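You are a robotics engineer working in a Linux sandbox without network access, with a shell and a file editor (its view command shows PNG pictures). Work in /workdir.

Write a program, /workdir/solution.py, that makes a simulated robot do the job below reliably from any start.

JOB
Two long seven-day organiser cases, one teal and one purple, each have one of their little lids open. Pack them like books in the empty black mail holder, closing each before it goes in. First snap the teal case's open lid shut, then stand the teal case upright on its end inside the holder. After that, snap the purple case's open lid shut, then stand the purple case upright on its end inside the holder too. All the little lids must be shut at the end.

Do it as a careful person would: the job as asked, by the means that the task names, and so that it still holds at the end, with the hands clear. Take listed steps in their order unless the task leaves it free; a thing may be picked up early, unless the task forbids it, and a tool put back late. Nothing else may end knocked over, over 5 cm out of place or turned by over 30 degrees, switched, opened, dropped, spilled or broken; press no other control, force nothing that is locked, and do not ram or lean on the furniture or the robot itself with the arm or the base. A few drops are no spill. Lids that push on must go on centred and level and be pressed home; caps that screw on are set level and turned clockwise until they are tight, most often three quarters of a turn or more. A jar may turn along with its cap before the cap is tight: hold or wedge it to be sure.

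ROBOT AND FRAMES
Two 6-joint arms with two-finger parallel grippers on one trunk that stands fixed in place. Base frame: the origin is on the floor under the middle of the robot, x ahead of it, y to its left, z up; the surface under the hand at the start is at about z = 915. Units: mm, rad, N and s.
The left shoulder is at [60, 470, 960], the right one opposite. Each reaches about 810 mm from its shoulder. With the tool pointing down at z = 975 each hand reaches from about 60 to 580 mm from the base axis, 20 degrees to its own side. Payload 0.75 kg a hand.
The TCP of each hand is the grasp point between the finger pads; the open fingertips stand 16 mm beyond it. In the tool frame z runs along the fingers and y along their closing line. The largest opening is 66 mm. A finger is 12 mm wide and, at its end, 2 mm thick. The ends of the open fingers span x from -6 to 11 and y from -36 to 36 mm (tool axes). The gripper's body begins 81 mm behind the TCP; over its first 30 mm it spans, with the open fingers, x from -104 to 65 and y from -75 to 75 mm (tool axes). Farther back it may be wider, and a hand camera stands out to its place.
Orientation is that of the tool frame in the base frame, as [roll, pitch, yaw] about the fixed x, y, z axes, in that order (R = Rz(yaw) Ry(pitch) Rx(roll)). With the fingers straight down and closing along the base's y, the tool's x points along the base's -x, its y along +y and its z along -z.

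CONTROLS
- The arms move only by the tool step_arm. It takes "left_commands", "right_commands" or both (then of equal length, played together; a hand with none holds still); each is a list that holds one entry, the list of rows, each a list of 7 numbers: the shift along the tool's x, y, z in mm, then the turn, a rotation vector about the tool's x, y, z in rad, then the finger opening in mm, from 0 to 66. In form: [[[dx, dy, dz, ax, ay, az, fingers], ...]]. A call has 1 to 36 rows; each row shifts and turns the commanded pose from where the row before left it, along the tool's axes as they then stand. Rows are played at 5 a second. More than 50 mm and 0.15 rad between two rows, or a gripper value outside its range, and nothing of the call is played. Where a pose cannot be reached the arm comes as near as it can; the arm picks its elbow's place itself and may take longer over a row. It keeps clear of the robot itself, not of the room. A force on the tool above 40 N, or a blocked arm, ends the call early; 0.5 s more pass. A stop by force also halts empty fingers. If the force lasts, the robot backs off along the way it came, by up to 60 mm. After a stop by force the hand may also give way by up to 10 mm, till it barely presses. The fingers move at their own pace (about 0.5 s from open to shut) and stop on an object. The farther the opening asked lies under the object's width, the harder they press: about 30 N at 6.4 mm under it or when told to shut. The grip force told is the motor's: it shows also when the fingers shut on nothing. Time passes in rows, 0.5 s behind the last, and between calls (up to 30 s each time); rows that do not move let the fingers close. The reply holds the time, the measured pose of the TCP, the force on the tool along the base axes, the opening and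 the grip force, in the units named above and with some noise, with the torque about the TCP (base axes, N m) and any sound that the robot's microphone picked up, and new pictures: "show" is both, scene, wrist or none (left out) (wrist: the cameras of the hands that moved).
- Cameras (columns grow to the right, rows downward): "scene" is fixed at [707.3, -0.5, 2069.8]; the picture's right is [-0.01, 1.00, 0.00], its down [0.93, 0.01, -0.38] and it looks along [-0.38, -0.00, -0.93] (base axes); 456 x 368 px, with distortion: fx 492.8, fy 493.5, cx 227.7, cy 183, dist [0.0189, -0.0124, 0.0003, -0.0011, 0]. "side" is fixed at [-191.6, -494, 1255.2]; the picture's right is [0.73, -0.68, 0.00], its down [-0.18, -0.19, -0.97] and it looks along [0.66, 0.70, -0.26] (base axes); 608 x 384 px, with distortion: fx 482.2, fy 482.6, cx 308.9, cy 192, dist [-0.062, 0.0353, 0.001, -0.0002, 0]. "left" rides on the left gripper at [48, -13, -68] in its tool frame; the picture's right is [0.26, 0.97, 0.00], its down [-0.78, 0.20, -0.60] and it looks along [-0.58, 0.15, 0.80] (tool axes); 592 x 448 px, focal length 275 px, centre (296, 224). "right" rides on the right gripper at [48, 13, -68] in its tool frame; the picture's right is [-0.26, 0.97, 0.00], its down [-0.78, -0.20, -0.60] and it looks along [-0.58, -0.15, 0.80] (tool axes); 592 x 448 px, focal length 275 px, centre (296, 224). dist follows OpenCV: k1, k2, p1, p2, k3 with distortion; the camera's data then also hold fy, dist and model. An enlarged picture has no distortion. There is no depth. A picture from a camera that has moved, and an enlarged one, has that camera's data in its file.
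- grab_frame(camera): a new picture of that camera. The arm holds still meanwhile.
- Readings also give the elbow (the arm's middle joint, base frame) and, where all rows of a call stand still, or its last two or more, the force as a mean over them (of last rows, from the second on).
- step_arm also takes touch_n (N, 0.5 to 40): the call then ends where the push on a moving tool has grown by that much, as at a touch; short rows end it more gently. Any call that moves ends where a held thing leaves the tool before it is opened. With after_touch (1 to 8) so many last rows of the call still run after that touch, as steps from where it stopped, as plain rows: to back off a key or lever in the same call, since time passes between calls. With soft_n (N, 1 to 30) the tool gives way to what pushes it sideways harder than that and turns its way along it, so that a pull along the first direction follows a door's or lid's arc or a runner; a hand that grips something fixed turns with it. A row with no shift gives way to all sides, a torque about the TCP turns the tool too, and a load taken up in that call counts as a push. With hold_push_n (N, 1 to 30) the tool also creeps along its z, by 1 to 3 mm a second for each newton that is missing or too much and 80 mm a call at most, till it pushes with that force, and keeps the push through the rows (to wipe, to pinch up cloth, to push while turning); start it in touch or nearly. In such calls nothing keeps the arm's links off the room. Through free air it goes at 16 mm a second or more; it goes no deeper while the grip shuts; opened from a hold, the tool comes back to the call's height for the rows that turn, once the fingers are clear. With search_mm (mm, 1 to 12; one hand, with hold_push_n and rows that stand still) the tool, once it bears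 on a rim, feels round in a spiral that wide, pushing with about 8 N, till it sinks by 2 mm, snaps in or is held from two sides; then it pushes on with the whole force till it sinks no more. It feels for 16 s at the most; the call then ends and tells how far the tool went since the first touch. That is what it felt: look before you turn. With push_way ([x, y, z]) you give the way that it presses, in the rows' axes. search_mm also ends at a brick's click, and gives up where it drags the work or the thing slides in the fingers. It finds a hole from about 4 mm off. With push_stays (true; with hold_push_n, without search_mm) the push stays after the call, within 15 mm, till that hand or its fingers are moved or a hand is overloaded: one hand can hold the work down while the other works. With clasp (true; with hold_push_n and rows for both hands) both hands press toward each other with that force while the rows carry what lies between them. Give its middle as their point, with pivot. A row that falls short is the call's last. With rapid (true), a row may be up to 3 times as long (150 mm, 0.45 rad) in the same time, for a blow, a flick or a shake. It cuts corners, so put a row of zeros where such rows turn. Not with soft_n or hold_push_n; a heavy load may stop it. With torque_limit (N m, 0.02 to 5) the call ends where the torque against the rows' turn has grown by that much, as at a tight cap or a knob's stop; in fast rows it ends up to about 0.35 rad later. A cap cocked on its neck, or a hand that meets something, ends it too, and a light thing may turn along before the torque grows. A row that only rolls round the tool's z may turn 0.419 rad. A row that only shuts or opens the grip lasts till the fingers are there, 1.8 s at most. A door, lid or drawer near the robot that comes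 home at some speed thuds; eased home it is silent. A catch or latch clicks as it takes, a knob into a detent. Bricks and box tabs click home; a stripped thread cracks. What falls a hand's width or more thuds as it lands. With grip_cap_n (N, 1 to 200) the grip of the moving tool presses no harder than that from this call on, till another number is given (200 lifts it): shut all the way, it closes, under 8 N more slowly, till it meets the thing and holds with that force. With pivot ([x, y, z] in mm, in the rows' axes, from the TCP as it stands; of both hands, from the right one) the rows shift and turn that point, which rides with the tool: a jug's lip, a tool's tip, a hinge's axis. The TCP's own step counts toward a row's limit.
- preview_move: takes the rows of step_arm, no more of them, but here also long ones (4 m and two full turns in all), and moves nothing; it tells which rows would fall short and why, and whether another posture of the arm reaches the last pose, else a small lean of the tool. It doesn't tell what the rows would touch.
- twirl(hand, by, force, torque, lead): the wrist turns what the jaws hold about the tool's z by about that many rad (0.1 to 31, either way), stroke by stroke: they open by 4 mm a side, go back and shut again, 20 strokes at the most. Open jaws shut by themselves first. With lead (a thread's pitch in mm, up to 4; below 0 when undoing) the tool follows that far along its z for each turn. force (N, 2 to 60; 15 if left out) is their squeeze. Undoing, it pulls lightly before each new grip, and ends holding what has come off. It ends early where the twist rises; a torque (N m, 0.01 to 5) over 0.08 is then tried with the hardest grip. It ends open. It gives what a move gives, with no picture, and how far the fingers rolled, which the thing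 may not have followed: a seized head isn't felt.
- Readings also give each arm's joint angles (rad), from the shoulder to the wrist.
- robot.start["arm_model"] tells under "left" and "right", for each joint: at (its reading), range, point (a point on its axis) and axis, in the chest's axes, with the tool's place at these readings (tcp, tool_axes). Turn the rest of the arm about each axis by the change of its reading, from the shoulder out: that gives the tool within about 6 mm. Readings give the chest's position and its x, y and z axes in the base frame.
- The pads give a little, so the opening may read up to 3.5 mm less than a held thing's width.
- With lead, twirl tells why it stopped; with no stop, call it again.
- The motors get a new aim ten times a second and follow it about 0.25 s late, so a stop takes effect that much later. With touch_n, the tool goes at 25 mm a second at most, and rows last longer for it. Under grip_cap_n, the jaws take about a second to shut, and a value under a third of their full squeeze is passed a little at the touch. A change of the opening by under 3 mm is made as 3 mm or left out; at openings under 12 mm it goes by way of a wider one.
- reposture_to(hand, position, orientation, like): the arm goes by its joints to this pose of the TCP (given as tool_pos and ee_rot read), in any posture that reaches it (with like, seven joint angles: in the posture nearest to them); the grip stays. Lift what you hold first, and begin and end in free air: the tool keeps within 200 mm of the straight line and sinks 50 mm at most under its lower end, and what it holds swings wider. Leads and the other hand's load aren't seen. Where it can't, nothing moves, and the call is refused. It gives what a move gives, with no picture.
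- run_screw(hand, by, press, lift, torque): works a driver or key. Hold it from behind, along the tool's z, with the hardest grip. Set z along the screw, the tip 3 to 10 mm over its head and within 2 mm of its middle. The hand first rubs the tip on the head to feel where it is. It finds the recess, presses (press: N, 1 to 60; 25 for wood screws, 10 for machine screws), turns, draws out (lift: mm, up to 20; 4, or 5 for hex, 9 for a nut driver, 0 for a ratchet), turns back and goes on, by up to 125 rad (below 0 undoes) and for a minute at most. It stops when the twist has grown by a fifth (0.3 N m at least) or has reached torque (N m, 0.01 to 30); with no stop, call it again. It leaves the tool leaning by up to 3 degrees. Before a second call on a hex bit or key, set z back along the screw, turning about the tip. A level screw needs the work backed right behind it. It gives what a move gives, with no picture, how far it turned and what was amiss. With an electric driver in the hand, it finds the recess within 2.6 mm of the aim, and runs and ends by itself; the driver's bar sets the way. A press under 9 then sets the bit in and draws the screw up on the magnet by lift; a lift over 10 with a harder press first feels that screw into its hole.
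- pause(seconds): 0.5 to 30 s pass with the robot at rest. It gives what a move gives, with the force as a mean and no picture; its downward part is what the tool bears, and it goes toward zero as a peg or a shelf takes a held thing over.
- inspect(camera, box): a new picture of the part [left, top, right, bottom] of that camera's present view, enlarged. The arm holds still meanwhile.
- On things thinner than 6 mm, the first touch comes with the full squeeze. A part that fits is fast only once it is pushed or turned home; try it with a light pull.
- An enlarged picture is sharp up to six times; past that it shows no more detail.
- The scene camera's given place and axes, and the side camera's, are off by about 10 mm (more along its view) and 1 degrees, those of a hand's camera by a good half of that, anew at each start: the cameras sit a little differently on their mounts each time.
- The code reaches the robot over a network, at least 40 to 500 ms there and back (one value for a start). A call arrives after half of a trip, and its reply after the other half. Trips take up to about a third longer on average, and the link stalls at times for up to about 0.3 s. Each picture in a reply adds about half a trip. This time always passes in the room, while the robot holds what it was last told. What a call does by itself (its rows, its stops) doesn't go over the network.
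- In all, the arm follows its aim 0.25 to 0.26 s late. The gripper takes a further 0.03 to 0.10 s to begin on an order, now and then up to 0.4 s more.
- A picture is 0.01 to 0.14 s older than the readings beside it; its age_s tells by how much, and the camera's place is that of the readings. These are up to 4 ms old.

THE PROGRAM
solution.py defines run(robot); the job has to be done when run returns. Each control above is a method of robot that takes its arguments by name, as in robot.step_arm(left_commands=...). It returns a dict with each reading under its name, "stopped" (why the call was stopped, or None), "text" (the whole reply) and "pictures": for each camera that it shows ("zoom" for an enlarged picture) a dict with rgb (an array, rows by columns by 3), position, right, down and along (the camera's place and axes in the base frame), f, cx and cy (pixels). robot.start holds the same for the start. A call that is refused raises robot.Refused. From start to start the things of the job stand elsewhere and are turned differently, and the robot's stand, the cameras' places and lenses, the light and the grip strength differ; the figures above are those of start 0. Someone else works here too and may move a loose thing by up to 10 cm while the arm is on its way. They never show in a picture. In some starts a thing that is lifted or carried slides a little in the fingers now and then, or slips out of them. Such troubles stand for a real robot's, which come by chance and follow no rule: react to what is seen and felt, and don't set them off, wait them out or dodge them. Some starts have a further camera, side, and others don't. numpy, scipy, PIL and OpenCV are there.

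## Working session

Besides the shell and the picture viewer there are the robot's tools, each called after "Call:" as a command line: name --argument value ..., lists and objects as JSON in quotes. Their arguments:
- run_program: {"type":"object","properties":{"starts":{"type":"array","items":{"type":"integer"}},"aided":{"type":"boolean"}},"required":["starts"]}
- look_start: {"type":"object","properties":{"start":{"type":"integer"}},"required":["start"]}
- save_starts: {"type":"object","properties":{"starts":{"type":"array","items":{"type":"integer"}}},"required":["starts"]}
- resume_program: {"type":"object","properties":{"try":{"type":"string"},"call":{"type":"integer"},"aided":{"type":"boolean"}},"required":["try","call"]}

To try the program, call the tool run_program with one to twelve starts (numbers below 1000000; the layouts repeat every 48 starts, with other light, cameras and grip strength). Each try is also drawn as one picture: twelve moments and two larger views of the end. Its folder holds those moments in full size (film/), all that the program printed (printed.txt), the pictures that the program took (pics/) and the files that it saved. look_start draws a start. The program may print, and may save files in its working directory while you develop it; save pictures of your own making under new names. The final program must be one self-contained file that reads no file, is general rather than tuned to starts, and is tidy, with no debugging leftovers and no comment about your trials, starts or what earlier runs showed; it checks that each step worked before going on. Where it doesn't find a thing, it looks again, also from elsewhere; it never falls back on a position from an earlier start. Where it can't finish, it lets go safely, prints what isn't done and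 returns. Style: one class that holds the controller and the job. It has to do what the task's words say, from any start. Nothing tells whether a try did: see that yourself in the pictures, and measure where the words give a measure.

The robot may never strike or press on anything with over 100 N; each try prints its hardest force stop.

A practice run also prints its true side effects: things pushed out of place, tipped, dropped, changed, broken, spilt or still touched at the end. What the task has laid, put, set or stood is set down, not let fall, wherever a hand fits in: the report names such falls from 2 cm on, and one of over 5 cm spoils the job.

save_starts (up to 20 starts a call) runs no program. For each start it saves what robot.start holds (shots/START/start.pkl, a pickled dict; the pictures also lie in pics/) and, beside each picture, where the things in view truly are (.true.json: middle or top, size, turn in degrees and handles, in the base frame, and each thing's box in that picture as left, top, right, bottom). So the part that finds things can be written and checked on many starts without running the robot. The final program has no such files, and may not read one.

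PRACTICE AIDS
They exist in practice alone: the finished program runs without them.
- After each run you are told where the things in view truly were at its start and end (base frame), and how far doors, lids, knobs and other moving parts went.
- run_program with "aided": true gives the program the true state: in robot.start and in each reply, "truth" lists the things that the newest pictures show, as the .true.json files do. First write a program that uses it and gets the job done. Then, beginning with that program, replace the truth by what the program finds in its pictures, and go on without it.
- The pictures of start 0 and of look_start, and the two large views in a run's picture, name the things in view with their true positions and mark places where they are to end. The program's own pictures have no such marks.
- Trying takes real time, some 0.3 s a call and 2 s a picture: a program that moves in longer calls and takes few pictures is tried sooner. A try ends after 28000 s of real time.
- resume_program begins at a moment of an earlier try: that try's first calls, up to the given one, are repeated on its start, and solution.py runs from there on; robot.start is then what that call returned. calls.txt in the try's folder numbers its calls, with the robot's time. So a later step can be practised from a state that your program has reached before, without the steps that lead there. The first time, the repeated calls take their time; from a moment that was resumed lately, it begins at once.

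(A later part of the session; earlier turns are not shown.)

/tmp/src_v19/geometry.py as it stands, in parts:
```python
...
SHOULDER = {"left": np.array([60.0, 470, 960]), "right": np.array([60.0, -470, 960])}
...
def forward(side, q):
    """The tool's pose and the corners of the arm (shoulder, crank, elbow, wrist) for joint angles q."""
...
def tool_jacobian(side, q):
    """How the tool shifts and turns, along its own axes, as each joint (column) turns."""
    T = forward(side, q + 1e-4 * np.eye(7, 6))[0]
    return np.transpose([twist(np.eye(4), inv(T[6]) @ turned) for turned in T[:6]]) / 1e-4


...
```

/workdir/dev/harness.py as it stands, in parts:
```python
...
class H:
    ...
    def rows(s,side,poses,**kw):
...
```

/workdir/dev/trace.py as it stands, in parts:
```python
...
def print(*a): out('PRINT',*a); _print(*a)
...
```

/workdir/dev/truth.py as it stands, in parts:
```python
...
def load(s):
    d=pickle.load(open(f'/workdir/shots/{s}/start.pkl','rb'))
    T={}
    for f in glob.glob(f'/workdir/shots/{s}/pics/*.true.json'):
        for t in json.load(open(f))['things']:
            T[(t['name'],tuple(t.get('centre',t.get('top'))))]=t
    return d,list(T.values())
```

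View /workdir/runs/019_start360/film.png

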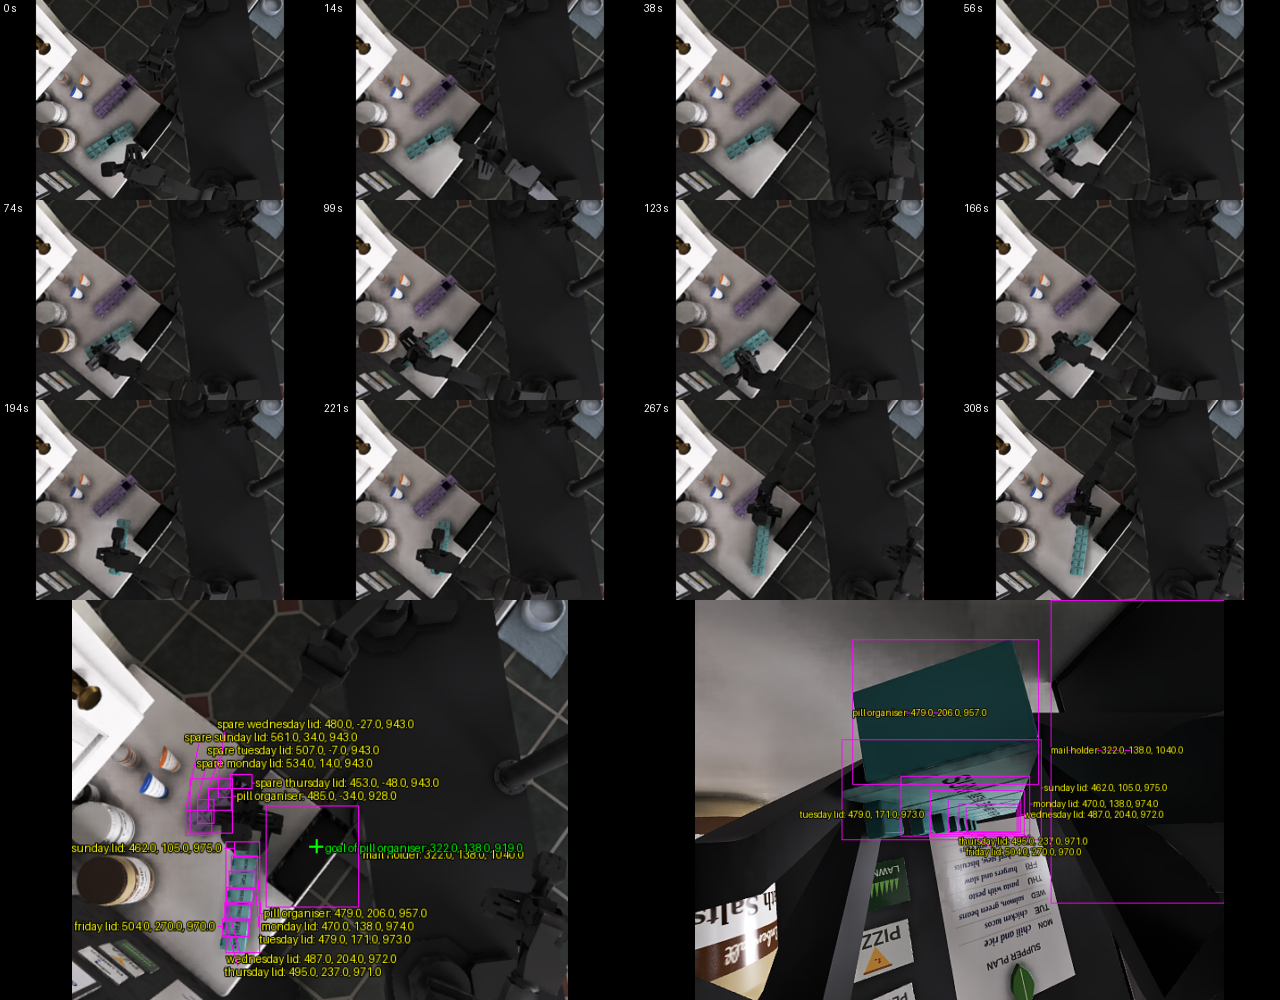

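```bash
cd /workdir; python dev/calls.py 019_start360 140 194 | cut -c1-190 | grep -v "grab\|inspect"; grep -n "def leeway" -B2 -A14 src/geometry.py; grep -n "def slack" -A10 src/geometry.py; grep -n "JOINT_M.. *=" src/geometry.py
```

```text
140 r 4 sum [ -8.7  -0.3 -15.9] [ 0.7 -0.6 -0.8] -> [443.5, 70.9, 972.7] [0.86, 0.693, 0.0, 1.002, 0.459, 0.784, -0.67] F [19.8, 21.4, 2.3] w 66.1   
141 r 3 sum [-10.5  -0.9  -7.3] [ 0.4 -1.1 -0.1] -> [444.6, 70.7, 977.3] [0.86, 0.688, 0.0, 1.0, 0.452, 0.782, -0.66] F [-1.2, -1.4, -9.0] w 66.1   
142 r 2 sum [-0.  0. -0.] [ 0. -0.  0.] -> [444.9, 70.6, 979.5] [0.86, 0.688, 0.0, 0.993, 0.45, 0.787, -0.66] F [-1.9, -2.9, -8.3] w 32.9   
144 r 2 sum [-0. -0. -0.] [ 0. -0.  0.] -> [444.8, 70.9, 980.3] [0.859, 0.686, 0.0, 0.993, 0.449, 0.787, -0.66] F [1.4, 2.7, -5.5] w 66.1   
148 r 5 sum [11.9  2.6 38.5] [ 0.7  1.4 -2. ] -> [446.2, 87.0, 971.2] [0.885, 0.74, 0.0, 0.929, 0.4, 0.766, -0.649] F [-16.8, -20.5, -2.4] w 66.1   
149 r 2 sum [ 4.3 -0.7  5.1] [-0.6  0.4  0.1] -> [446.5, 90.6, 964.3] [0.885, 0.766, 0.0, 0.901, 0.41, 0.78, -0.656] F [-19.2, -22.2, -3.9] w 66.1   
150 r 4 sum [-10.4  -2.  -15.6] [ 1.2 -1.3 -0.1] -> [449.4, 88.1, 959.9] [0.88, 0.766, 0.0, 0.916, 0.414, 0.764, -0.66] F [19.6, 24.3, 1.7] w 66.1   
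151 r 2 sum [-3.   3.9 -3.7] [-0.1  0.2 -0.3] -> [448.8, 87.1, 963.3] [0.881, 0.756, 0.0, 0.923, 0.405, 0.764, -0.658] F [21.6, 24.5, 0.3] w 66.1   
153 r 4 sum [ 9.1  1.9 18.8] [-0.2  1.1  0.6] -> [445.9, 91.7, 966.1] [0.892, 0.761, 0.0, 0.908, 0.386, 0.766, -0.623] F [-16.4, -20.3, -2.3] w 66.1   
154 r 2 sum [ 2.3 -3.3  4.5] [-0.1 -0.2 -0.4] -> [447.1, 94.5, 961.6] [0.892, 0.777, 0.0, 0.892, 0.394, 0.766, -0.641] F [-18.0, -21.0, -3.4] w 66.1   
155 r 3 sum [-1.5 -1.9 -5.8] [ 0.5 -0.1  0.4] -> [450.0, 92.4, 961.6] [0.888, 0.777, 0.0, 0.89, 0.389, 0.766, -0.637] F [-2.0, -1.8, -0.2] w 66.1   
156 r 3 sum [-5.3  2.8 -4.7] [-0.2 -0.6  0.1] -> [449.5, 92.6, 959.8] [0.888, 0.777, 0.0, 0.899, 0.396, 0.759, -0.635] F [4.1, 6.2, -2.2] w 66.1   
157 r 10 sum [ 9.4  2.6 43.6] [-0.4  1.3 -0.2] -> [455.1, 114.1, 936.6] [0.904, 0.904, 0.0, 0.735, 0.367, 0.791, -0.593] F [-20.6, -26.9, -3.7] w 66.1   
158 r 2 sum [-0.  0. -0.] [-0. -0.  0.] -> [454.8, 114.6, 936.9] [0.904, 0.908, 0.0, 0.726, 0.361, 0.798, -0.59] F [-18.9, -25.0, -0.2] w 50.0   
159 r 8 sum [-35.3  -2.4 -35.4] [ 0.  -0.   0.1] -> [454.0, 114.8, 984.2] [0.906, 0.922, 0.0, 0.538, 0.311, 0.967, -0.515] F [-23.1, -28.5, -7.3] w 49.9   
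163 r 2 sum [ -6.1 -13.2 -16.2] [ 2.9 -0.5  2.3] -> [464.1, 108.8, 986.7] [0.899, 0.923, 0.0, 0.525, 0.272, 0.97, -0.456] F [13.2, 16.8, 2.3] w 49.9   
165 r 4 sum [ 17.3 -14.2 -11.8] [5.2 2.3 3.9] -> [467.1, 101.7, 975.9] [0.897, 0.897, 0.0, 0.599, 0.239, 0.935, -0.424] F [-23.4, -27.8, -7.1] w 49.9  stopped in row 3 (right hand): the forc
166 r 2 sum [-13.3   5.5  -5.2] [-1.5 -1.5 -1.6] -> [464.8, 108.8, 988.7] [0.899, 0.932, 0.0, 0.501, 0.265, 0.983, -0.45] F [-21.5, -26.7, -7.1] w 49.9   
167 r 5 sum [  0.6 -24.5 -29. ] [8.6 2.4 3.6] -> [468.9, 101.8, 985.7] [0.899, 0.911, 0.0, 0.541, 0.216, 0.974, -0.407] F [-22.6, -27.4, -8.0] w 49.9  stopped in row 4 (right hand): the forc
168 r 2 sum [-7.4  5.5 -0.2] [-2.  -1.6 -1.3] -> [463.0, 108.4, 989.9] [0.899, 0.916, 0.0, 0.531, 0.274, 0.97, -0.459] F [-23.4, -26.7, -8.2] w 49.9   
169 r 6 sum [ -3.2  -8.1 -32.2] [7.1 0.1 6.4] -> [464.7, 105.0, 986.5] [0.899, 0.899, 0.0, 0.569, 0.251, 0.949, -0.431] F [-22.3, -27.2, -6.8] w 49.9  stopped in row 4 (right hand): the forc
170 r 2 sum [-5.7  2.  -2. ] [-1.1 -0.9 -1.1] -> [462.0, 109.6, 989.9] [0.899, 0.916, 0.0, 0.529, 0.281, 0.97, -0.466] F [-23.0, -27.9, -7.7] w 49.9   
171 r 1 sum [-1.1  8.1  3.5] [-1.7 -0.2 -1.6] -> [456.8, 113.9, 990.9] [0.899, 0.927, 0.0, 0.511, 0.321, 0.981, -0.515] F [8.1, 9.5, 6.2] w 49.9   
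173 r 2 sum [2.2 0.1 2.3] [0.4 0.6 0.3] -> [457.6, 113.0, 985.1] [0.901, 0.939, 0.0, 0.499, 0.304, 0.991, -0.496] F [7.2, 8.2, 4.3] w 49.9   
174 r 8 sum [5.7 2.7 5. ] [ 0.3 -2.  -0.9] -> [456.1, 113.0, 970.4] [0.904, 0.922, 0.0, 0.579, 0.311, 0.935, -0.518] F [-21.6, -26.3, -7.0] w 49.9  stopped in row 7 (right hand): the force o
175 r 7 sum [-28.9  -2.2 -30.3] [ 0.1 -3.  -0.6] -> [456.0, 115.2, 987.1] [0.902, 0.93, 0.0, 0.517, 0.321, 0.972, -0.518] F [5.3, 6.1, 2.3] w 49.9  stopped in row 7 (right hand): the force o
176 r 1 sum [-1.2 -1.  -2.3] [0.2 0.4 0.3] -> [455.9, 113.9, 990.7] [0.902, 0.93, 0.0, 0.501, 0.311, 0.993, -0.504] F [-20.4, -24.2, -8.6] w 49.9   
178 r 3 sum [4.3 0.5 4.9] [ 0.   0.3 -0.2] -> [456.8, 114.3, 988.3] [0.902, 0.93, 0.0, 0.51, 0.312, 0.979, -0.51] F [8.2, 10.8, 6.6] w 49.9   
179 r 8 sum [5.8 1.6 4.2] [ 0.4 -1.6 -0.3] -> [456.6, 113.1, 980.7] [0.902, 0.923, 0.0, 0.543, 0.311, 0.962, -0.517] F [-19.1, -24.8, -7.8] w 49.9  stopped in row 5 (right hand): the force o
180 r 3 sum [-8.9  0.8 -7.8] [-0.1 -0.5  0.3] -> [455.2, 114.1, 990.7] [0.902, 0.925, 0.0, 0.513, 0.316, 0.983, -0.51] F [-14.0, -16.2, -7.9] w 49.9   
181 r 1 sum [ 1.7 -1.   2.3] [0.2 0.3 0.1] -> [456.9, 113.1, 990.5] [0.902, 0.925, 0.0, 0.513, 0.305, 0.983, -0.501] F [-14.0, -19.1, -5.0] w 49.9   
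183 r 2 sum [0.9 1.3 2.5] [-0.4  0.1 -0.3] -> [455.6, 113.7, 992.8] [0.902, 0.925, 0.0, 0.506, 0.311, 0.991, -0.503] F [-18.5, -22.5, -6.2] w 49.9   
184 r 3 sum [ 5.8 -1.7  5.9] [0.  0.4 0.2] -> [455.9, 114.3, 983.4] [0.902, 0.937, 0.0, 0.508, 0.312, 0.986, -0.51] F [-13.9, -18.2, -2.4] w 49.9   
185 r 5 sum [-20.   -2.1 -20.6] [ 1.1 -2.3 -0.4] -> [457.5, 114.9, 988.1] [0.902, 0.941, 0.0, 0.49, 0.307, 0.99, -0.501] F [-3.4, -4.7, -6.0] w 49.9   
186 r 6 sum [23.3  4.6 21.4] [-0.4  0.4 -0.1] -> [457.6, 113.8, 975.8] [0.902, 0.934, 0.0, 0.541, 0.311, 0.958, -0.515] F [-19.8, -24.6, -7.9] w 49.9  stopped in row 4 (right hand): the forc
187 r 11 sum [-23.5  -1.5 -27.4] [ 0.9 -2.2 -0.4] -> [455.9, 113.5, 978.9] [0.904, 0.932, 0.0, 0.529, 0.307, 0.974, -0.504] F [-4.8, -5.5, -1.4] w 49.9  stopped in row 7 (right hand): the fo
188 r 1 sum [-8.1 -1.2 -7.3] [ 0.1 -0.8 -0.1] -> [455.6, 114.6, 991.5] [0.904, 0.934, 0.0, 0.494, 0.309, 0.993, -0.501] F [-5.9, -5.9, -1.0] w 49.9   
190 r 3 sum [ 5.4 -0.6  4.9] [-0.   0.4 -0.1] -> [456.1, 114.3, 980.6] [0.902, 0.932, 0.0, 0.527, 0.312, 0.97, -0.515] F [13.1, 19.1, 5.2] w 49.9   
191 r 3 sum [-7.6 -1.2 -7.6] [ 0.3 -0.4  0.1] -> [456.1, 113.9, 992.2] [0.902, 0.934, 0.0, 0.49, 0.311, 0.997, -0.501] F [-18.4, -22.0, -8.3] w 49.9   
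192 r 3 sum [5.2 1.4 6. ] [-0.1  0.5 -0.3] -> [457.7, 113.7, 991.9] [0.902, 0.935, 0.0, 0.489, 0.302, 0.993, -0.503] F [-15.2, -21.7, -4.5] w 49.9   
193 r 2 sum [0.3 1.9 0.6] [-0.5 -0.2  0.3] -> [457.2, 114.4, 986.0] [0.904, 0.935, 0.0, 0.508, 0.304, 0.981, -0.503] F [11.4, 13.6, 5.6] w 49.9   
194 r 8 sum [6.9 0.2 4.5] [ 0.3 -1.6 -0.3] -> [455.6, 113.5, 967.9] [0.904, 0.922, 0.0, 0.588, 0.319, 0.929, -0.527] F [-18.9, -25.0, -7.7] w 49.9  stopped in row 7 (right hand): the force o
258-
259-
260:def leeway(q):
261-    """How far joint angles stay inside their ranges."""
262-    return np.nan_to_num(np.minimum(q - JOINT_MIN, JOINT_MAX - q).min(-1), nan=-1)
263-
264-
265-def finger_balls(opening):
266-    """Both fingers as balls (x, y, z, radius) in the tool frame."""
267-    balls = []
268-    for z in (16, 10, 4, -3, -11, -20, -30, -42, -55, -68):
269-        x0, x1 = np.interp(z, (-75, -52, 18), (-22, -27, -3)), np.interp(z, (-75, -45, 18), (26, 33, 9))
270-        y0, y1 = np.interp(z, (-55, 18), (6, 0)), np.interp(z, (-45, 18), (28, 2.5))
271-        r = max(2, (y1 - y0) / 2)
272-        for x, s in product(np.linspace(x0 + 0.8 * r, x1 - 0.8 * r, 3), (-1, 1)):
273-            balls.append((x, s * (opening + y0 + y1) / 2, z, r))
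274-    return np.array(balls)
254:def slack(side, q):
255-    """How far each joint's command has to lead it before it turns; the shoulder's friction grows with its load."""
256-    shoulder, _, _, wrist = forward(side, q)[1]
257-    return np.array([1, 5 + 0.02 * np.linalg.norm((wrist - shoulder)[:2]), 5, 1.5, 2.5, 2]) / 1000
258-
259-
260-def leeway(q):
261-    """How far joint angles stay inside their ranges."""
262-    return np.nan_to_num(np.minimum(q - JOINT_MIN, JOINT_MAX - q).min(-1), nan=-1)
263-
264-
214:JOINT_MIN = np.array([-3.054, -1.815, 0.45, -3.054, 0.15, -3.054])   # clear of the stretched elbow and wrist
215:JOINT_MAX = np.array([3.054, 1.222, 2.9, 3.054, 2.199, 3.054])
```

```bash
cd /workdir; cat src/planning.py
```

```text
# ---------------------------------------------------------------- planning
# A plan's risk adds up how near it comes to obstacles and to the ends of the joints' ranges.

def risk_of(clearance):
    return np.exp(np.minimum((10 - clearance) / 5, 20))


def safest(plans):
    return min(plans, key=lambda plan: plan.risk)


def joints_for(arm, T):
    """Joint angles that bring the real hand to poses T; arm.skew leads from the read pose to the real one."""
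    return inverse(arm.side, T @ inv(arm.skew))


def path_risk(arm, T, opening, world):
    """Risk of short tool paths T (paths, poses, 4, 4)."""
    q = joints_for(arm, T)
    room = leeway(q).min(1)
    room[~(np.abs(np.diff(q, axis=1)).max((1, 2), initial=0) < 1.2)] = -1
    ok = np.flatnonzero(room > 0.03)
    risk = np.full(len(T), np.inf)
    fingers, palm = finger_balls(opening), palm_balls(arm.side)
    tips = np.interp(fingers[:, 2], (-10, 16), (2, 12))      # the tips are meant to come near the counter
    for part in np.array_split(ok, len(ok) // 300 + 1):
        corners = forward(arm.side, q[part])[1]
        links, radii = link_balls(corners)
        F, P = apply(T[part], fingers[:, :3]), apply(T[part], palm[:, :3])
        solid = world.fixed + world.holder + arm.avoid
        clear = [gaps(F, fingers[:, 3], solid + world.standing), gaps(F, fingers[:, 3] - tips, [world.counter]),
                 gaps(P, palm[:, 3], solid + world.standing + [world.counter]) - 3,
                 gaps(links, radii, solid + world.standing + [world.counter]) - 5,
                 gaps_to_own_arm(P[..., :-3, :], palm[:-3, 3], corners) + 8]
        if world.lying:
            clear += [gaps(F, fingers[:, 3], world.lying) + 8, gaps(P, palm[:, 3], world.lying)]
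        risk[part] = sum(risk_of(c.min(1)) for c in clear)
    risk[ok] += np.exp((0.05 - room[ok]) / 0.08) + np.exp((0.09 - room[ok]) / 0.025)
    for S in world.shunned:
        alike = np.einsum("...ij,ij", T[..., :3, :3], S[:3, :3]) > 2.96
        risk += 2 * (alike & (np.linalg.norm(T[..., :3, 3] - S[:3, 3], axis=-1) < 25)).any(1)
    return risk


# For each face of a case that may be on top: the grasp's place across it, its height, and that of a level hand.
GRIPS = ((-4, 24, 26), (17, 2, 4), (0, -1, -6), (-15, 8, 8))
GRIP_WIDTHS = (48, 31, 48, 31)


def grasp_choices(side, face, leans, alongs):
    """Grasps from a face of a case that clear it with the palm, their top ends, and what each adds to the risk.
    A grasp lies 'along' from the middle towards the end (+-1) that is to be on top, and leans towards it."""
    end, roll, lean, along = grid((1, -1), (0, np.pi), np.array(leans) * DEG, alongs)
    across, steep, level = GRIPS[face]
    spot = np.c_[end * along, 0 * end + across, steep + (level - steep) * np.sin(lean) ** 2]
    G = pose(turn(0, face * np.pi / 2)) @ pose(turn(1, end * lean) @ turn(2, roll) @ DOWN, spot) @ shift(-3)
    palm = palm_balls(side)
    risk = risk_of(gaps(apply(G, palm[:, :3]), palm[:, 3], case_solid(np.eye(4))))
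    ok = (risk < 1) & ((along > 0) | (end > 0))
    return G[ok], end[ok], (risk + 0.1 * (along / 100) ** 2 + 0.1 * np.sin(lean) ** 2)[ok]


def pick_path(T):
    """Poses of an approach and a lift for grasps T; a case is lifted higher out of the holder."""
    lift = np.where(T[..., 2, 3] > COUNTER_Z + RIM, RIM + 20, 50)
    return np.stack([T @ shift(z=-55), T, shift(z=lift) @ T], -3)


def standing_pose(end, facing, x, y):
    """A case on its end on the holder's floor, its underside facing the given way, centred on (x, y)."""
    end, facing, x, y = np.broadcast_arrays(end, facing, x, y)
    R = turn(2, facing) @ turn(0, (end < 0) * np.pi) @ turn(1, -np.pi / 2)
    section = CASE_SECTION @ R[..., :2, 1:].swapaxes(-1, -2)
    middle = (section.max(-2) + section.min(-2)) / 2
    return pose(R, np.stack([x - middle[..., 0], y - middle[..., 1], np.full(x.shape, FLOOR + CASE_END)], -1))


def entry_path(K, tilt):
    """A case's poses, in the holder's frame, from above the rim down to the standing poses K. It starts
    tilted along the holder by 'tilt', with its foot kept off the end wall, and straightens as it sinks."""
    rim = RIM - FLOOR
    lift = np.array([rim + 32, rim + 18, rim - 5, rim - 35, rim - 65, 15, 0])
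    angle = np.asarray(tilt)[..., None] * np.array([1, 1, 0.85, 0.6, 0.3, 0, 0])
    way = np.sign(tilt)[..., None]
    section = apply(K, CASE_POINTS[:6])[..., 0]
    middle, half = (section.max(-1) + section.min(-1))[..., None] / 2, np.ptp(section, axis=-1)[..., None] / 2
    lift = lift + half * np.abs(np.sin(angle))
    reach = way * middle + np.maximum(rim - lift, 0) * np.abs(np.tan(angle)) + half / np.cos(angle)
    back = np.maximum(reach - np.maximum(HOLDER_END - WALL - 14, way * middle + half), 0)
    back[..., :2] = back[..., 2:3]
    return (shift(middle - way * back, 0, FLOOR + lift) @ pose(turn(1, angle))
            @ shift(-middle, 0, -FLOOR) @ K[..., None, :, :])


def fit_risk(path, world):
    """Risk that a case on paths (paths, poses, 4, 4) meets the holder's walls or topples a case standing in it."""
    P = apply(path, CASE_POINTS)
    return risk_of(gaps(P, 0, holder_walls(world.H, 15)).min(1) + 2) + risk_of(gaps(P, 0, world.standing).min(1)) ** 1.5


def place_risk(arm, G, path, world):
    """Risk of taking a case, held at G, along paths (paths, poses, 4, 4) into the holder and backing off."""
    T = path @ G[..., None, :, :]
    risk = path_risk(arm, np.concatenate([T, T[:, -1:] @ shift(z=-45)], 1), WIDE_OPEN - 2, world)
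    ok = np.isfinite(risk)
    risk[ok] += fit_risk(path[ok], world)
    return risk


def placings(arm, G, end, slots, world):
    """For each grasp, the least risky way to stand the case at one of the slots: risks and the case's paths."""
    g, facing, slot, y = grid(np.arange(len(G)), np.arange(-180, 180, 10) * DEG, np.arange(len(slots)), (0, -7))
    K = standing_pose(end[g], facing, np.array(list(slots))[slot], y)
    bias = 0.3 * np.cos(facing) ** 2 + np.array(list(slots.values()))[slot]
    ok = leeway(joints_for(arm, world.H @ K @ G[g])) > 0.03
    g, K, bias = g[ok], K[ok], bias[ok]
    last = (world.H @ K)[:, None]
    first = path_risk(arm, last @ G[g][:, None], WIDE_OPEN - 2, world) + fit_risk(last, world) + bias
    order = np.argsort(first, kind="stable")[:(first < 12).sum()]
    keep = np.concatenate([order[g[order] == k][:10] for k in range(len(G))])
    i, tilt = grid(keep, np.array([0, -15, 15, -30, 30, -45, 45]) * DEG)
    paths = world.H @ entry_path(K[i], tilt)
    risks = place_risk(arm, G[g[i]], paths, world) + bias[i] + 0.8 * np.abs(tilt)
    risk, path = np.full(len(G), np.inf), np.zeros((len(G),) + paths.shape[1:])
    for j in np.argsort(-risks):
        risk[g[i[j]]], path[g[i[j]]] = risks[j], paths[j]
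    return risk, path


STEEP, ALONGS = (-30, -15, 0, 15, 30, 45), (34, 68, 102)
LEANS = STEEP + (60, 75, 90, 97, 105, 112)
SLOTS = (-62, -35, -5, 25, 58)
DETOUR, TOO_RISKY = 1.0, 60.0


def lying_places(face, world):
    """Poses in which a case can lie on the counter, clear of everything, at most a little over an edge."""
    x, y, yaw = grid(np.arange(-40, 300, 20), np.arange(-290, -30, 15), np.arange(-180, 180, 15) * DEG)
    K = pose(turn(2, yaw), np.stack([x, y, 0 * x], -1)) @ RESTS[face]
    P = apply(K, CASE_POINTS)[..., :2]
    over = np.maximum(np.subtract(COUNTER_FROM, P), P - COUNTER_TO).max((1, 2))
    K = world.room @ K[over < 50]
    return K[gaps(apply(K, CASE_POINTS), 0, world.fixed + world.holder + world.lying) > 25]


def pick_table(arm, places, G, world):
    """The risk of each grasp G (columns) on a case at each of the places (rows)."""
    T = (places[:, None] @ G).reshape(-1, 4, 4)
    return path_risk(arm, pick_path(T), WIDE_OPEN, world).reshape(len(places), len(G))


def plan_relocation(arms, face, starts, goals, goal_risk, world):
    """For a case at each of the starts, the best way to lay it down at one of the goals."""
    plans = [Record(risk=np.inf) for _ in starts]
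    for arm in arms:
        G, _, risk = grasp_choices(arm.side, face, STEEP, (0, *ALONGS))
        take = risk + pick_table(arm, starts, G, world)
        useful = np.argsort(take.min(0))[:40]
        G, take = G[useful], take[:, useful]
        leave = goal_risk[:, None] + pick_table(arm, goals, G, world) + DETOUR
        q = joints_for(arm, goals[:, None] @ G)
        for i, K in enumerate(starts):
            total = take[i] + leave + 0.08 * np.nan_to_num(np.abs(q - joints_for(arm, K @ G)).sum(-1))
            goal, g = np.unravel_index(total.argmin(), total.shape)
            if total[goal, g] < plans[i].risk:
                plans[i] = Record(risk=total[goal, g], arm=arm, grasp=G[g], goal=goals[goal], path=None)
    return plans


def onward_risks(arm, G, risks, limit, places, world):
    """For a case at each of the places, the least risk of taking it into the holder by one of the grasps G."""
    least, useful = np.full(len(places), np.inf), 0
    for j in np.argsort(risks):
        if risks[j] < limit and useful < 8:
            picks = pick_table(arm, places, G[j][None], world)[:, 0]
            least, useful = np.minimum(least, risks[j] + picks), useful + (picks < 3).any()
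    return least


def plan_standing(arms, face, K, slots, world):
    """The next step for the case at K: either a grasp from that face and a path into the holder, or, where
    that is less risky, a grasp and a goal on the counter from which it can be taken better."""
    best, options = Record(risk=np.inf), []
    for arm in arms:
        G, end, risk = grasp_choices(arm.side, face, LEANS, ALONGS)
        placing, paths = placings(arm, G, end, slots, world)
        risk = risk + placing
        total = risk + pick_table(arm, K[None], G, world)[0]
        options.append((arm, G, risk))
        j = total.argmin()
        if total[j] < best.risk:
            best = Record(risk=total[j], arm=arm, grasp=G[j], goal=None, path=paths[j])
    places = lying_places(face, world)
    risk = np.min([onward_risks(*option, min(best.risk - 1.5 * DETOUR, TOO_RISKY), places, world)
                   for option in options], 0)
    top = np.argsort(risk)[:200]
    if not len(top) or best.risk <= risk[top[0]] + DETOUR:
        return best
    best = safest([best] + plan_relocation(arms, face, K[None], places[top], risk[top], world))
    if best.risk <= risk[top[0]] + 4 * DETOUR:
        return best
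    stops = places[np.linspace(0, len(places) - 1, 90).astype(int)]
    onward = np.array([plan.risk for plan in plan_relocation(arms, face, stops, places[top], risk[top], world)])
    return safest([best] + plan_relocation(arms, face, K[None], stops, onward, world))


def slot_costs(arms, K, world):
    """For each slot, the risk that a case standing there leaves for the next one, which lies at K."""
    costs = []
    for x in SLOTS:
        then = Record(**{**vars(world), "lying": [], "standing": [box((x - 29, -26, 0), (x + 29, 26, 242), world.H)]})
        free = {other: 0 for other in SLOTS if abs(other - x) > 55}
        costs.append(min(plan_standing(arms, face_up(K), K, free, then).risk, TOO_RISKY / 2))
    return dict(zip(SLOTS, np.subtract(costs, min(costs))))


def stroke_poses(paths):
    """Poses of the shut hand, in many attitudes, in which its lowest point follows one of the paths."""
    path, back, along, yaw = grid(np.arange(len(paths)), np.arange(-30, 46, 15) * DEG, np.arange(-45, 46, 15) * DEG,
                                  np.arange(0, 360, 30) * DEG)
    R = turn(0, -back) @ turn(1, along) @ turn(2, yaw) @ DOWN
    corners = TIP_CORNERS @ R.swapaxes(-1, -2)
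    weights = np.exp(-corners[..., 2:] / 0.7)
    return pose(R[:, None], np.array(paths)[path] - (weights * corners).sum(1)[:, None] / weights.sum(1)[:, None])


def finger_risk(G, boxes):
    """Risk that the shut fingers brush the boxes on paths G."""
    fingers = finger_balls(0)
    return risk_of(gaps(apply(G, fingers[:, :3]), fingers[:, 3], boxes).min(1) + 8)


def best_stroke(arms, K, G, cost, world):
    """The least risky of the strokes G on a case at K: an arm and its poses in the case's frame."""
    cost = cost + 3 * (1 + G[:, 0, 2, 2])      # a leaning hand yields sideways as it presses
    plans = []
    for arm in arms:
        risk = cost + path_risk(arm, K @ G, 0, world) + path_risk(arm, K @ G[:, :1], WIDE_OPEN, world)
        plans.append(Record(risk=risk.min(), arm=arm, path=G[risk.argmin()]))
    return safest(plans)


def plan_closing(arms, K, lids, world):
    """A stroke that ends on the front of the first open lid; it starts behind the lid if that stands up."""
    i = min(lids)
    if lids[i] > 15 * DEG:
        paths = [[(y, 112), (y, 62), (15, 60), (0, 56), (-8, 48), (-12, 40), (-15, 35)] for y in (30, 42, 54)]
    else:
        paths = [[(-15, 112), (-15, 62), (-15, 35)]]
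    G = stroke_poses([[(LID_PITCH * (i - 3), y, z) for y, z in path] for path in paths])
    forwards, others = -G[:, 0, 1, 2], tab_boxes(lids)[:i] + tab_boxes(lids)[i + 1:]
    G[:, -1, 1, 3] += 8 * forwards      # a hand that points forwards would tip the case sooner
    cost = (4 * np.maximum(-forwards, 0) + 0.2 * G[:, 0, 1, 0] ** 2 + 0.1 * G[:, 0, 0, 0] * np.sign(i - 3)
            + finger_risk(G[:, :2], case_solid(np.eye(4), lids)) + finger_risk(shift(z=-7) @ G[:, -1:], others))
    return best_stroke(arms, K, G, cost, world)


def plan_righting(arms, K, lids, world):
    """A stroke across the top of a case that lies on its side, from its lids towards its underside."""
    rest = RESTS[face_up(K)]
    way = -np.sign(rest[1, 2])
    G = stroke_poses([[(x, -75 * way, 112), (x, -75 * way, 73), (x, -75 * way, 38), (x, 10 * way, 38)]
                      for x in LID_PITCH * np.arange(-2.5, 3)])
    beside_lid = np.min([np.abs(G[:, -1, 0, 3] - LID_PITCH * (i - 3)) for i in lids], 0)
    cost = finger_risk(G[:, :3], case_solid(rest, lids)) + risk_of(beside_lid - 30) + (G[:, -1, 0, 3] / 100) ** 2
    plan = best_stroke(arms, K @ inv(rest), G, cost, world)
    return Record(risk=plan.risk, arm=plan.arm, path=inv(rest) @ plan.path)


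def awkwardness(arms, K, lids, world):
    """The least risk in shutting the open lids of a case at K and in picking it up."""
    picks = []
    for arm in arms:
        G, _, risk = grasp_choices(arm.side, 0, STEEP, (0, *ALONGS))
        picks.append((risk + pick_table(arm, K[None], G, world)[0]).min())
    return min(picks) + (plan_closing(arms, K, lids, world).risk if lids else 0)


def plan_dragging(arms, K, lids, world):
    """A stroke that draws a case along the counter to a less awkward place; None if that isn't worth it."""
    best, limit = None, min(awkwardness(arms, K, lids, world), TOO_RISKY) - 2 * DETOUR
    outline = apply(K, CASE_POINTS * (1, 1, 0) + (0, 0, 14))
    for length, heading in product((30, 45, 60, 80), np.arange(0, 360, 20) * DEG):
        way = length * np.array([np.cos(heading), np.sin(heading), 0])
        goal, swept = K @ shift(*way), outline + np.linspace(0, 1, 6)[:, None, None] * (K[:3, :3] @ way)
        clear = gaps(swept, 0, world.fixed + world.holder)
        toll = length / 100 + risk_of(gaps(swept[1:], 0, world.lying).min() + 13)     # the other case may be nudged
        if limit < toll + 1 or clear.min() < min(clear[0] - 1, 12):
            continue
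        if not on_counter((inv(world.room) @ goal)[:2, 3], (60, 70, 70, 70)):
            continue
        risk = toll + awkwardness(arms, goal, lids, world)
        if risk < limit:
            spots = [np.array([LID_PITCH * (i - 3), -6 * np.sin(heading), 28]) for i in range(1, 6) if i not in lids]
            G = stroke_poses([[spot + (0, 0, 84), spot + (0, 0, 34), spot + (0, 0, 7), spot + way,
                               spot + way + (0, 0, 84)] for spot in spots])
            cost = finger_risk(shift(z=-7) @ G[:, 1:3], tab_boxes(lids)) + (G[:, 2, 0, 3] / 150) ** 2
            plan = best_stroke(arms, K, G, cost, world)
            if risk + plan.risk < limit:
                best, limit = Record(arm=plan.arm, path=plan.path[:3], way=K[:3, :3] @ way), risk + plan.risk
    return best


def plan_overlook(arm, lens, spot, world):
    """The least risky pose from which a hand's camera has a good view of a spot."""
    x, y, z, pitch, yaw = grid((-80, 0, 80, 160), (-110, -170, -230), (170, 230, 290), np.array([0, 30, 60]) * DEG,
                               np.arange(0, 360, 30) * DEG)
    T = world.room @ pose(turn(2, yaw) @ turn(1, -pitch) @ DOWN, np.c_[x, y, z])
    X = apply(inv(T @ lens), spot)
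    risk = path_risk(arm, T[:, None], WIDE_OPEN, world) + 4 * np.arccos(X[:, 2] / np.linalg.norm(X, axis=1)) ** 2
    return Record(risk=risk.min(), arm=arm, pose=T[risk.argmin()])


def clearances(arm, q, load, world):
    """How far postures q keep the arm, and a case held at 'load' in the tool frame, from everything."""
    solid = world.fixed + world.holder + world.standing + world.lying + [world.counter] + arm.avoid
    T, corners = forward(arm.side, q)
    palm = palm_balls(arm.side)[:-3]
    least = np.minimum(gaps(*arm_balls(arm.side, q, arm.opening, arm.skew), solid),
                       gaps_to_own_arm(apply(T, palm[:, :3]), palm[:, 3], corners) + 18)
    if load is not None:
        P = apply(T @ arm.skew @ load, CASE_POINTS)
        least = np.minimum(least, np.minimum(gaps(P, 0, solid), gaps_to_own_arm(P, 0, corners)))
    return least


JOINT_REACH = np.array([500, 450, 400, 220, 280, 150])     # about how far a joint's turn moves things, per rad


def joint_line(a, b, step):
    n = int(np.linalg.norm((b - a) * JOINT_REACH) / step) + 1
    return a + np.linspace(0, 1, n + 1)[1:, None] * (b - a)


def swing_clearances(T, load, world):
    """How far a case held by hands at T stays from the holder and what stands in it, should it swing down a bit."""
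    (x, _, z), down = load[:3, 3], -T[:, 2, :3]
    swing = np.clip(np.arctan2(z * down[:, 0] - x * down[:, 2], x * down[:, 0] + z * down[:, 2]), -35 * DEG, 35 * DEG)
    K = T[:, None] @ pose(turn(1, swing[:, None] * (0, 0.5, 1))) @ load
    return gaps(apply(K, CASE_POINTS.reshape(-1, 6, 3)[::2].reshape(-1, 3)), 0, world.holder + world.standing).min(1)


def travel_toll(arm, q, load, world):
    """What it costs to pass through postures q, and their clearances."""
    clear = clearances(arm, q, load, world)
    toll = 1 + np.exp(np.minimum((22 - clear) / 5, 12))
    toll += np.clip(-gaps(*arm_balls(arm.side, q, 0, arm.skew), UNSEEN) / 10, 0, 10)
    if load is not None:
        T = forward(arm.side, q)[0] @ arm.skew
        middle = (inv(world.room) @ T @ load)[:, :3, 3]
        inside = np.minimum(middle[:, :2] - COUNTER_FROM, COUNTER_TO - middle[:, :2]).min(1)
        toll += np.clip((50 - inside) / 25, 0, 6) + middle[:, 2] / 200      # should it slip, the counter is to catch it
        toll += np.exp((35 - np.maximum(swing_clearances(T, load, world), 0)) / 9)
    return toll, clear


def stopovers(arm, way, rng):
    """Postures that a better way may lead through: behind the ends of this one, above it and all round it."""
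    ends = forward(arm.side, way[[0, -1]])[0]
    along = rng.choice(np.vstack([joint_line(a, b, 20) for a, b in zip(way, way[1:])]), 150)
    scatter = rng.normal(0, (0.3, 0.3, 0.3, 0.5, 0.4, 0.5), along.shape) * rng.random((len(along), 1))
    poses = [[T @ shift(z=-d) for T in ends for d in (25, 60, 110)]]
    poses += [shift(z=np.array([25, 60, 110, 170, 240, 320])) @ T for T in ends]
    for T in [*ends] * 25 + [*forward(arm.side, along)[0]]:
        poses += [[nudge(T, rng.normal((0, 0, 200, 0, 0, 0), (90, 90, 110, 0.3, 0.3, 0.3)) * rng.random())]]
    q = np.vstack([inverse(arm.side, np.vstack(poses)), along + scatter])
    return q[leeway(q) > np.clip(leeway(way[0]), 0, 0.05)]


def any_way(start, goal, is_free, rng):
    """Grow a tree of free moves from each end till the two meet; the postures on the way, or None."""
    low = np.maximum(np.minimum(start, goal) - 1.2, JOINT_MIN + 0.05)
    high = np.minimum(np.maximum(start, goal) + 1.2, JOINT_MAX - 0.05)
    trees = [[[start]], [[goal]]]      # each holds the chains of postures from its root
    for step in range(1200):
        target, tips = rng.uniform(low, high), {}
        for k in (step % 2, 1 - step % 2):
            chain = trees[k][np.linalg.norm(([c[-1] for c in trees[k]] - target) * JOINT_REACH, axis=1).argmin()]
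            line = joint_line(chain[-1], target, 12)[:None if tips else 20]
            free = np.cumprod(is_free(line)).sum()
            if free < min(len(line), 3):
                break
            target = line[-1] if free == len(line) else line[free - 2]
            tips[k] = chain + [target]
            trees[k].append(tips[k])
            if len(tips) == 2 and free == len(line):
                return np.array(tips[0] + tips[1][-2::-1])
    return None


def plan_travel(arm, start, goal, load, world):
    """Postures from start to goal on a short way that keeps clear of everything; None if there is none."""
    rng = np.random.default_rng(len(world.shunned))
    allowed = min(clearances(arm, np.array([start, goal]), load, world).min() - 3, 6)

    def improved(way):
        q = stopovers(arm, way, rng)
        q = np.vstack([way, q[clearances(arm, q, load, world) > 8]])
        length = np.linalg.norm((q[:, None] - q) * JOINT_REACH, axis=-1)
        tolls = travel_toll(arm, q, load, world)[0]
        cost = 30 + length * (tolls[:, None] + tolls) / 2 * np.maximum(length / 400, 1)
        tried = np.eye(len(q), dtype=bool)
        best = list(range(len(way)))
        for step in range(151):      # legs are tried only as they come to lie on the cheapest way
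            legs = [(a, b) for a, b in zip(best, best[1:]) if not tried[a, b]]
            for a, b in legs:
                tolls, clear = travel_toll(arm, joint_line(q[a], q[b], 12), load, world)
                cost[a, b] = cost[b, a] = 30 + length[a, b] * tolls.mean() * (1 if clear.min() > allowed else 1e6)
                tried[a, b] = tried[b, a] = True
            known = cost if step < 150 else np.where(tried, cost, np.inf)
            before, best = dijkstra(known, indices=len(way) - 1, return_predecessors=True)[1], [0]
            while best[-1] != len(way) - 1:
                best.append(before[best[-1]])
            if tried[best[:-1], best[1:]].all():
                return q[best]

    def least_clearance(way):
        return min(clearances(arm, joint_line(a, b, 12), load, world).min() for a, b in zip(way, way[1:]))

    way = improved(np.array([start, goal]))
    if least_clearance(way) <= allowed:
        way = any_way(start, goal, lambda q: clearances(arm, q, load, world) > allowed + 2, rng)
        if way is None:
            return None
        way = improved(way)
    for _ in range(3):
        if load is not None or len(way) > 3 or least_clearance(way) < allowed + 12:
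            way = improved(way)
    return way


def resting_posture(arm, now, eyes, world):
    """A posture over the robot's own table that is out of the way of the work and of the cameras' view of it."""
    x, y, z, pitch = grid(np.arange(-40, 200, 40), np.arange(130, 340, 40), (1000, 1060, 1120),
                          np.array([0, 30, 60]) * DEG)
    spots = np.c_[x, y * np.sign(SHOULDER[arm.side][1]), z]
    way = spots - SHOULDER[arm.side]
    q = inverse(arm.side, pose(turn(2, np.arctan2(way[:, 1], way[:, 0])) @ turn(1, np.pi - pitch), spots))
    q = q[leeway(q) > 0.15]
    centres, radii = arm_balls(arm.side, q, WIDE_OPEN, arm.skew)
    work = apply(world.room, np.array([(0, 0, 200), (-80, -40, 100), (0, -230, 0), (200, -100, 0), (0, -150, 200)]))
    cost = travel_toll(arm, q, None, world)[0] + 0.1 * np.abs(q - now).sum(1)
    cost += 5 * np.exp(-gaps(centres, radii, [box((-200, -330, 0), (300, 40, 400), world.room)]) / 60)
    for eye, spot in product(eyes, work):
        line = (spot - eye) / np.linalg.norm(spot - eye)
        beside = (np.linalg.norm(np.cross(centres - eye, line), axis=-1) - radii).min(1)
        cost += 0.5 * np.exp(-np.maximum(beside, 0) / 30)
    return q[cost.argmin()]
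```

```bash
cd /workdir; export OMP_NUM_THREADS=1 OPENBLAS_NUM_THREADS=1; sed -n 205,257p src/geometry.py; cat > /tmp/fr0.py <<'E'
import pickle,glob,numpy as np
D={}
for f in sorted(glob.glob('/workdir/runs/*/log.pkl')):
    run=f.split('/')[-2]
    if run<'011': continue
    s,log=pickle.load(open(f,'rb')); rows=[]; prev=s
    for i,(m,kw,r) in enumerate(log):
        if m!='step_arm': continue
        side='left' if 'left_commands' in kw else 'right'
        rows.append(dict(i=i+1,side=side,q0=np.delete(prev[side+'_joint angles'],2),q=np.delete(r[side+'_joint angles'],2),F=np.array(r[side+'_ft_force']),M=np.array(r[side+'_moment']),stop=r['stopped'],push='hold_push_n' in kw,w=r[side+'_width'])); prev=r
    D[run]=rows
pickle.dump(D,open('/tmp/fr.pkl','wb'))
E
timeout 500 python /tmp/fr0.py
```

```text
    """Whether points (x, y) of the workplace lie over the counter, so far inside its edges."""
    return (P > np.add(COUNTER_FROM, margins[:2])).all(-1) & (P < np.subtract(COUNTER_TO, margins[2:])).all(-1)


# ---------------------------------------------------------------- the arms

SHOULDER = {"left": np.array([60.0, 470, 960]), "right": np.array([60.0, -470, 960])}
MIRROR = {"left": np.array([-1.0, 1, 1, -1, 1, -1]), "right": np.ones(6)}
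UPPER, CRANK, FORE, HAND = 300.0, 60.0, 300.0, 199.7
JOINT_MIN = np.array([-3.054, -1.815, 0.45, -3.054, 0.15, -3.054])   # clear of the stretched elbow and wrist
JOINT_MAX = np.array([3.054, 1.222, 2.9, 3.054, 2.199, 3.054])
WIDE_OPEN = 66.0
DOWN = np.diag([1.0, -1, -1])     # a tool that points down
TIP_CORNERS = np.array([(x, y, 18) for x in (-3, 9) for y in (-2.5, 2.5)])     # of the shut fingers


def forward(side, q):
    """The tool's pose and the corners of the arm (shoulder, crank, elbow, wrist) for joint angles q."""
    a = np.moveaxis(np.asarray(q) * MIRROR[side], -1, 0)
    waist = turn(2, a[0])
    upper, fore = waist @ turn(1, a[1]), waist @ turn(1, a[1] + a[2])
    crank = SHOULDER[side] + UPPER * upper[..., 2]
    elbow = crank + CRANK * upper[..., 0]
    wrist = elbow + FORE * fore[..., 2]
    R = fore @ turn(2, a[3]) @ turn(1, a[4]) @ turn(2, a[5])
    return pose(R, wrist + HAND * R[..., 2]), (SHOULDER[side], crank, elbow, wrist)


def inverse(side, T):
    """Joint angles for tool poses, with the elbow up and the wrist bent forward; nan if out of reach."""
    upper, crank = np.hypot(UPPER, CRANK), np.arctan2(CRANK, UPPER)
    w = T[..., :3, 3] - HAND * T[..., :3, 2] - SHOULDER[side]
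    d = np.linalg.norm(w, axis=-1)
    d = np.where((d > 60) & (d < upper + FORE), d, np.nan)
    waist = np.arctan2(w[..., 1], w[..., 0])
    lift = np.arccos(w[..., 2] / d) - np.arccos((upper ** 2 + d ** 2 - FORE ** 2) / (2 * upper * d)) - crank
    bend = np.pi - np.arccos((upper ** 2 + FORE ** 2 - d ** 2) / (2 * upper * FORE)) + crank
    M = (turn(2, waist) @ turn(1, lift + bend)).swapaxes(-1, -2) @ T[..., :3, :3]
    wrist = (np.arctan2(M[..., 1, 2], M[..., 0, 2]), np.arccos(np.clip(M[..., 2, 2], -1, 1)),
             np.arctan2(M[..., 2, 1], -M[..., 2, 0]))
    return np.stack([waist, lift, bend, *wrist], -1) * MIRROR[side]


def tool_jacobian(side, q):
    """How the tool shifts and turns, along its own axes, as each joint (column) turns."""
    T = forward(side, q + 1e-4 * np.eye(7, 6))[0]
    return np.transpose([twist(np.eye(4), inv(T[6]) @ turned) for turned in T[:6]]) / 1e-4


def slack(side, q):
    """How far each joint's command has to lead it before it turns; the shoulder's friction grows with its load."""
    shoulder, _, _, wrist = forward(side, q)[1]
    return np.array([1, 5 + 0.02 * np.linalg.norm((wrist - shoulder)[:2]), 5, 1.5, 2.5, 2]) / 1000
```

```bash
cd /workdir; export OMP_NUM_THREADS=1 OPENBLAS_NUM_THREADS=1; cat > /tmp/fr1.py <<'E'
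import pickle
exec(open('/workdir/src/geometry.py').read())
np.set_printoptions(suppress=True,linewidth=200,precision=2)
D=pickle.load(open('/tmp/fr.pkl','rb'))
def JT(side,q):
    J=tool_jacobian(side,q); R=forward(side,q)[0][:3,:3]
    return np.vstack([R@J[:3]/1000,R@J[3:]]).T
allr=[]
for run,rows in D.items():
    for r in rows:
        r['tau']=JT(r['side'],r['q'])@np.r_[r['F'],r['M']]; r['run']=run
        sh,_,_,w=forward(r['side'],r['q'])[1]; r['rad']=np.linalg.norm((w-sh)[:2])
        if not r['push']: allr.append(r)
for lo in np.arange(0.45,1.3,0.05):
    F=np.array([np.linalg.norm(r['F']) for r in allr if lo<=r['q'][2]<lo+0.05 and not r['stop']]); n=len({r['run'] for r in allr if lo<=r['q'][2]<lo+0.05})
    st=sum(bool(r['stop']) and 'force' in r['stop'] for r in allr if lo<=r['q'][2]<lo+0.05)
    if len(F): print(round(lo,2),len(F),n,np.percentile(F,[50,90,100]),'stops',st)
for r in allr:
    if r['stop'] and 'force' in r['stop'] and '360' not in r['run'] and r['q'][2]<1.1: print(r['run'],r['i'],r['q0'][:3],r['q'][:3],r['F'])
# friction per joint
for lo in(150,300,400,500,550):
    T=np.array([r['tau'] for r in allr if lo<=r['rad']<lo+50 and not r['stop'] and (np.abs(r['q']-r['q0'])[1:3]>0.03).all()])
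    print(lo,len(T),np.percentile(np.abs(T),50,axis=0),np.percentile(np.abs(T),90,axis=0))
for run in D:
  t=''
  for side in SHOULDER:
    T=np.array([r['tau'] for r in D[run] if r['side']==side and not r['push'] and 400<r['rad'] and not r['stop'] and (np.abs(r['q']-r['q0'])[1:3]>0.01).all()])
    if len(T)>8 and run>'018': t+=f" {side[0]} {np.percentile(np.abs(T),75,axis=0)[1:3]}"
  if t: print(run,t)
E
timeout 500 python /tmp/fr1.py
```

```text
0.45 16 7 [15.68 30.12 36.37] stops 0
0.5 33 10 [29.78 37.32 38.26] stops 5
0.55 37 19 [29.72 33.48 37.97] stops 4
0.6 73 27 [24.89 35.56 37.9 ] stops 1
0.65 170 39 [19.71 34.25 38.97] stops 3
0.7 266 44 [22.92 33.63 36.9 ] stops 1
0.75 408 52 [23.39 32.5  37.8 ] stops 0
0.8 472 55 [20.74 31.24 36.85] stops 1
0.85 497 60 [21.67 30.35 35.59] stops 0
0.9 487 63 [17.75 29.87 35.1 ] stops 0
0.95 473 63 [16.72 28.69 33.23] stops 2
1.0 408 62 [18.09 26.96 31.42] stops 1
1.05 477 68 [16.7  26.13 30.61] stops 0
1.1 505 68 [18.67 25.15 30.45] stops 0
1.15 405 65 [18.8  24.66 28.04] stops 0
1.2 389 68 [15.69 23.91 27.47] stops 0
1.25 434 67 [16.03 22.8  31.32] stops 0
012_start99 69 [0.73 0.73 0.96] [0.73 0.73 0.96] [-9.9 -9.8 -2.6]
014_start49 37 [0.88 0.7  1.01] [0.88 0.69 1.02] [-11.2 -12.   -3. ]
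014_start49 71 [0.89 0.72 0.96] [0.89 0.72 0.95] [-10.4 -12.7  -3.8]
014_start60 283 [1.09 0.76 0.66] [1.09 0.76 0.67] [ -5.6 -10.5  -3.2]
017_start341 53 [0.95 0.79 0.62] [0.95 0.79 0.64] [-14.4 -20.5  -8.8]
017_start341 116 [1.1  0.78 0.63] [1.06 0.77 0.67] [-4.9 -8.5 -3.2]
017_start341 118 [1.11 0.78 0.62] [1.09 0.75 0.66] [ -6.5 -14.4  -3.8]
017_start347 274 [1.23 0.71 0.83] [1.23 0.7  0.85] [-1.2 -5.2 -1.5]
018_start348 309 [1.08 0.75 0.7 ] [1.08 0.74 0.72] [ -6.8 -12.4  -4.3]
150 309 [0.28 0.24 3.71 0.21 2.25 0.03] [0.58 0.96 4.33 0.43 2.75 0.06]
300 616 [0.41 1.32 3.53 0.46 2.44 0.03] [1.95 3.15 5.02 1.21 3.5  0.08]
400 534 [0.72 1.61 4.31 0.4  3.38 0.04] [3.19 3.74 5.92 1.13 4.46 0.09]
500 496 [1.03 2.39 5.47 0.21 4.55 0.04] [3.89 4.28 7.16 0.65 5.99 0.08]
550 54 [1.99 2.46 3.67 0.12 4.42 0.04] [4.37 4.7  6.7  0.39 5.8  0.08]
018_start348  l [2.82 2.24] r [4.51 6.66]
018_start350  r [2.9  5.73]
018_start351  r [3.09 6.82]
018_start352  r [4.26 5.5 ]
018_start353  l [2.22 5.88]
018_start354  r [3.   5.05]
018_start355  r [3.43 6.4 ]
018_start356  r [2.66 5.9 ]
018_start358  r [3.62 6.28]
018_start359  l [3.43 5.67] r [3.75 6.12]
019_start353  l [3.56 5.2 ] r [1.71 4.8 ]
019_start360  l [3.03 6.13] r [3.84 6.45]
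019_start361  r [2.97 6.12]
019_start362  l [3.65 4.97] r [2.72 5.92]
019_start364  r [4.44 6.16]
019_start366  r [3.28 3.62]
019_start368  r [2.77 4.02]
019_start369  r [3.61 6.65]
019_start370  r [3.03 5.67]
```

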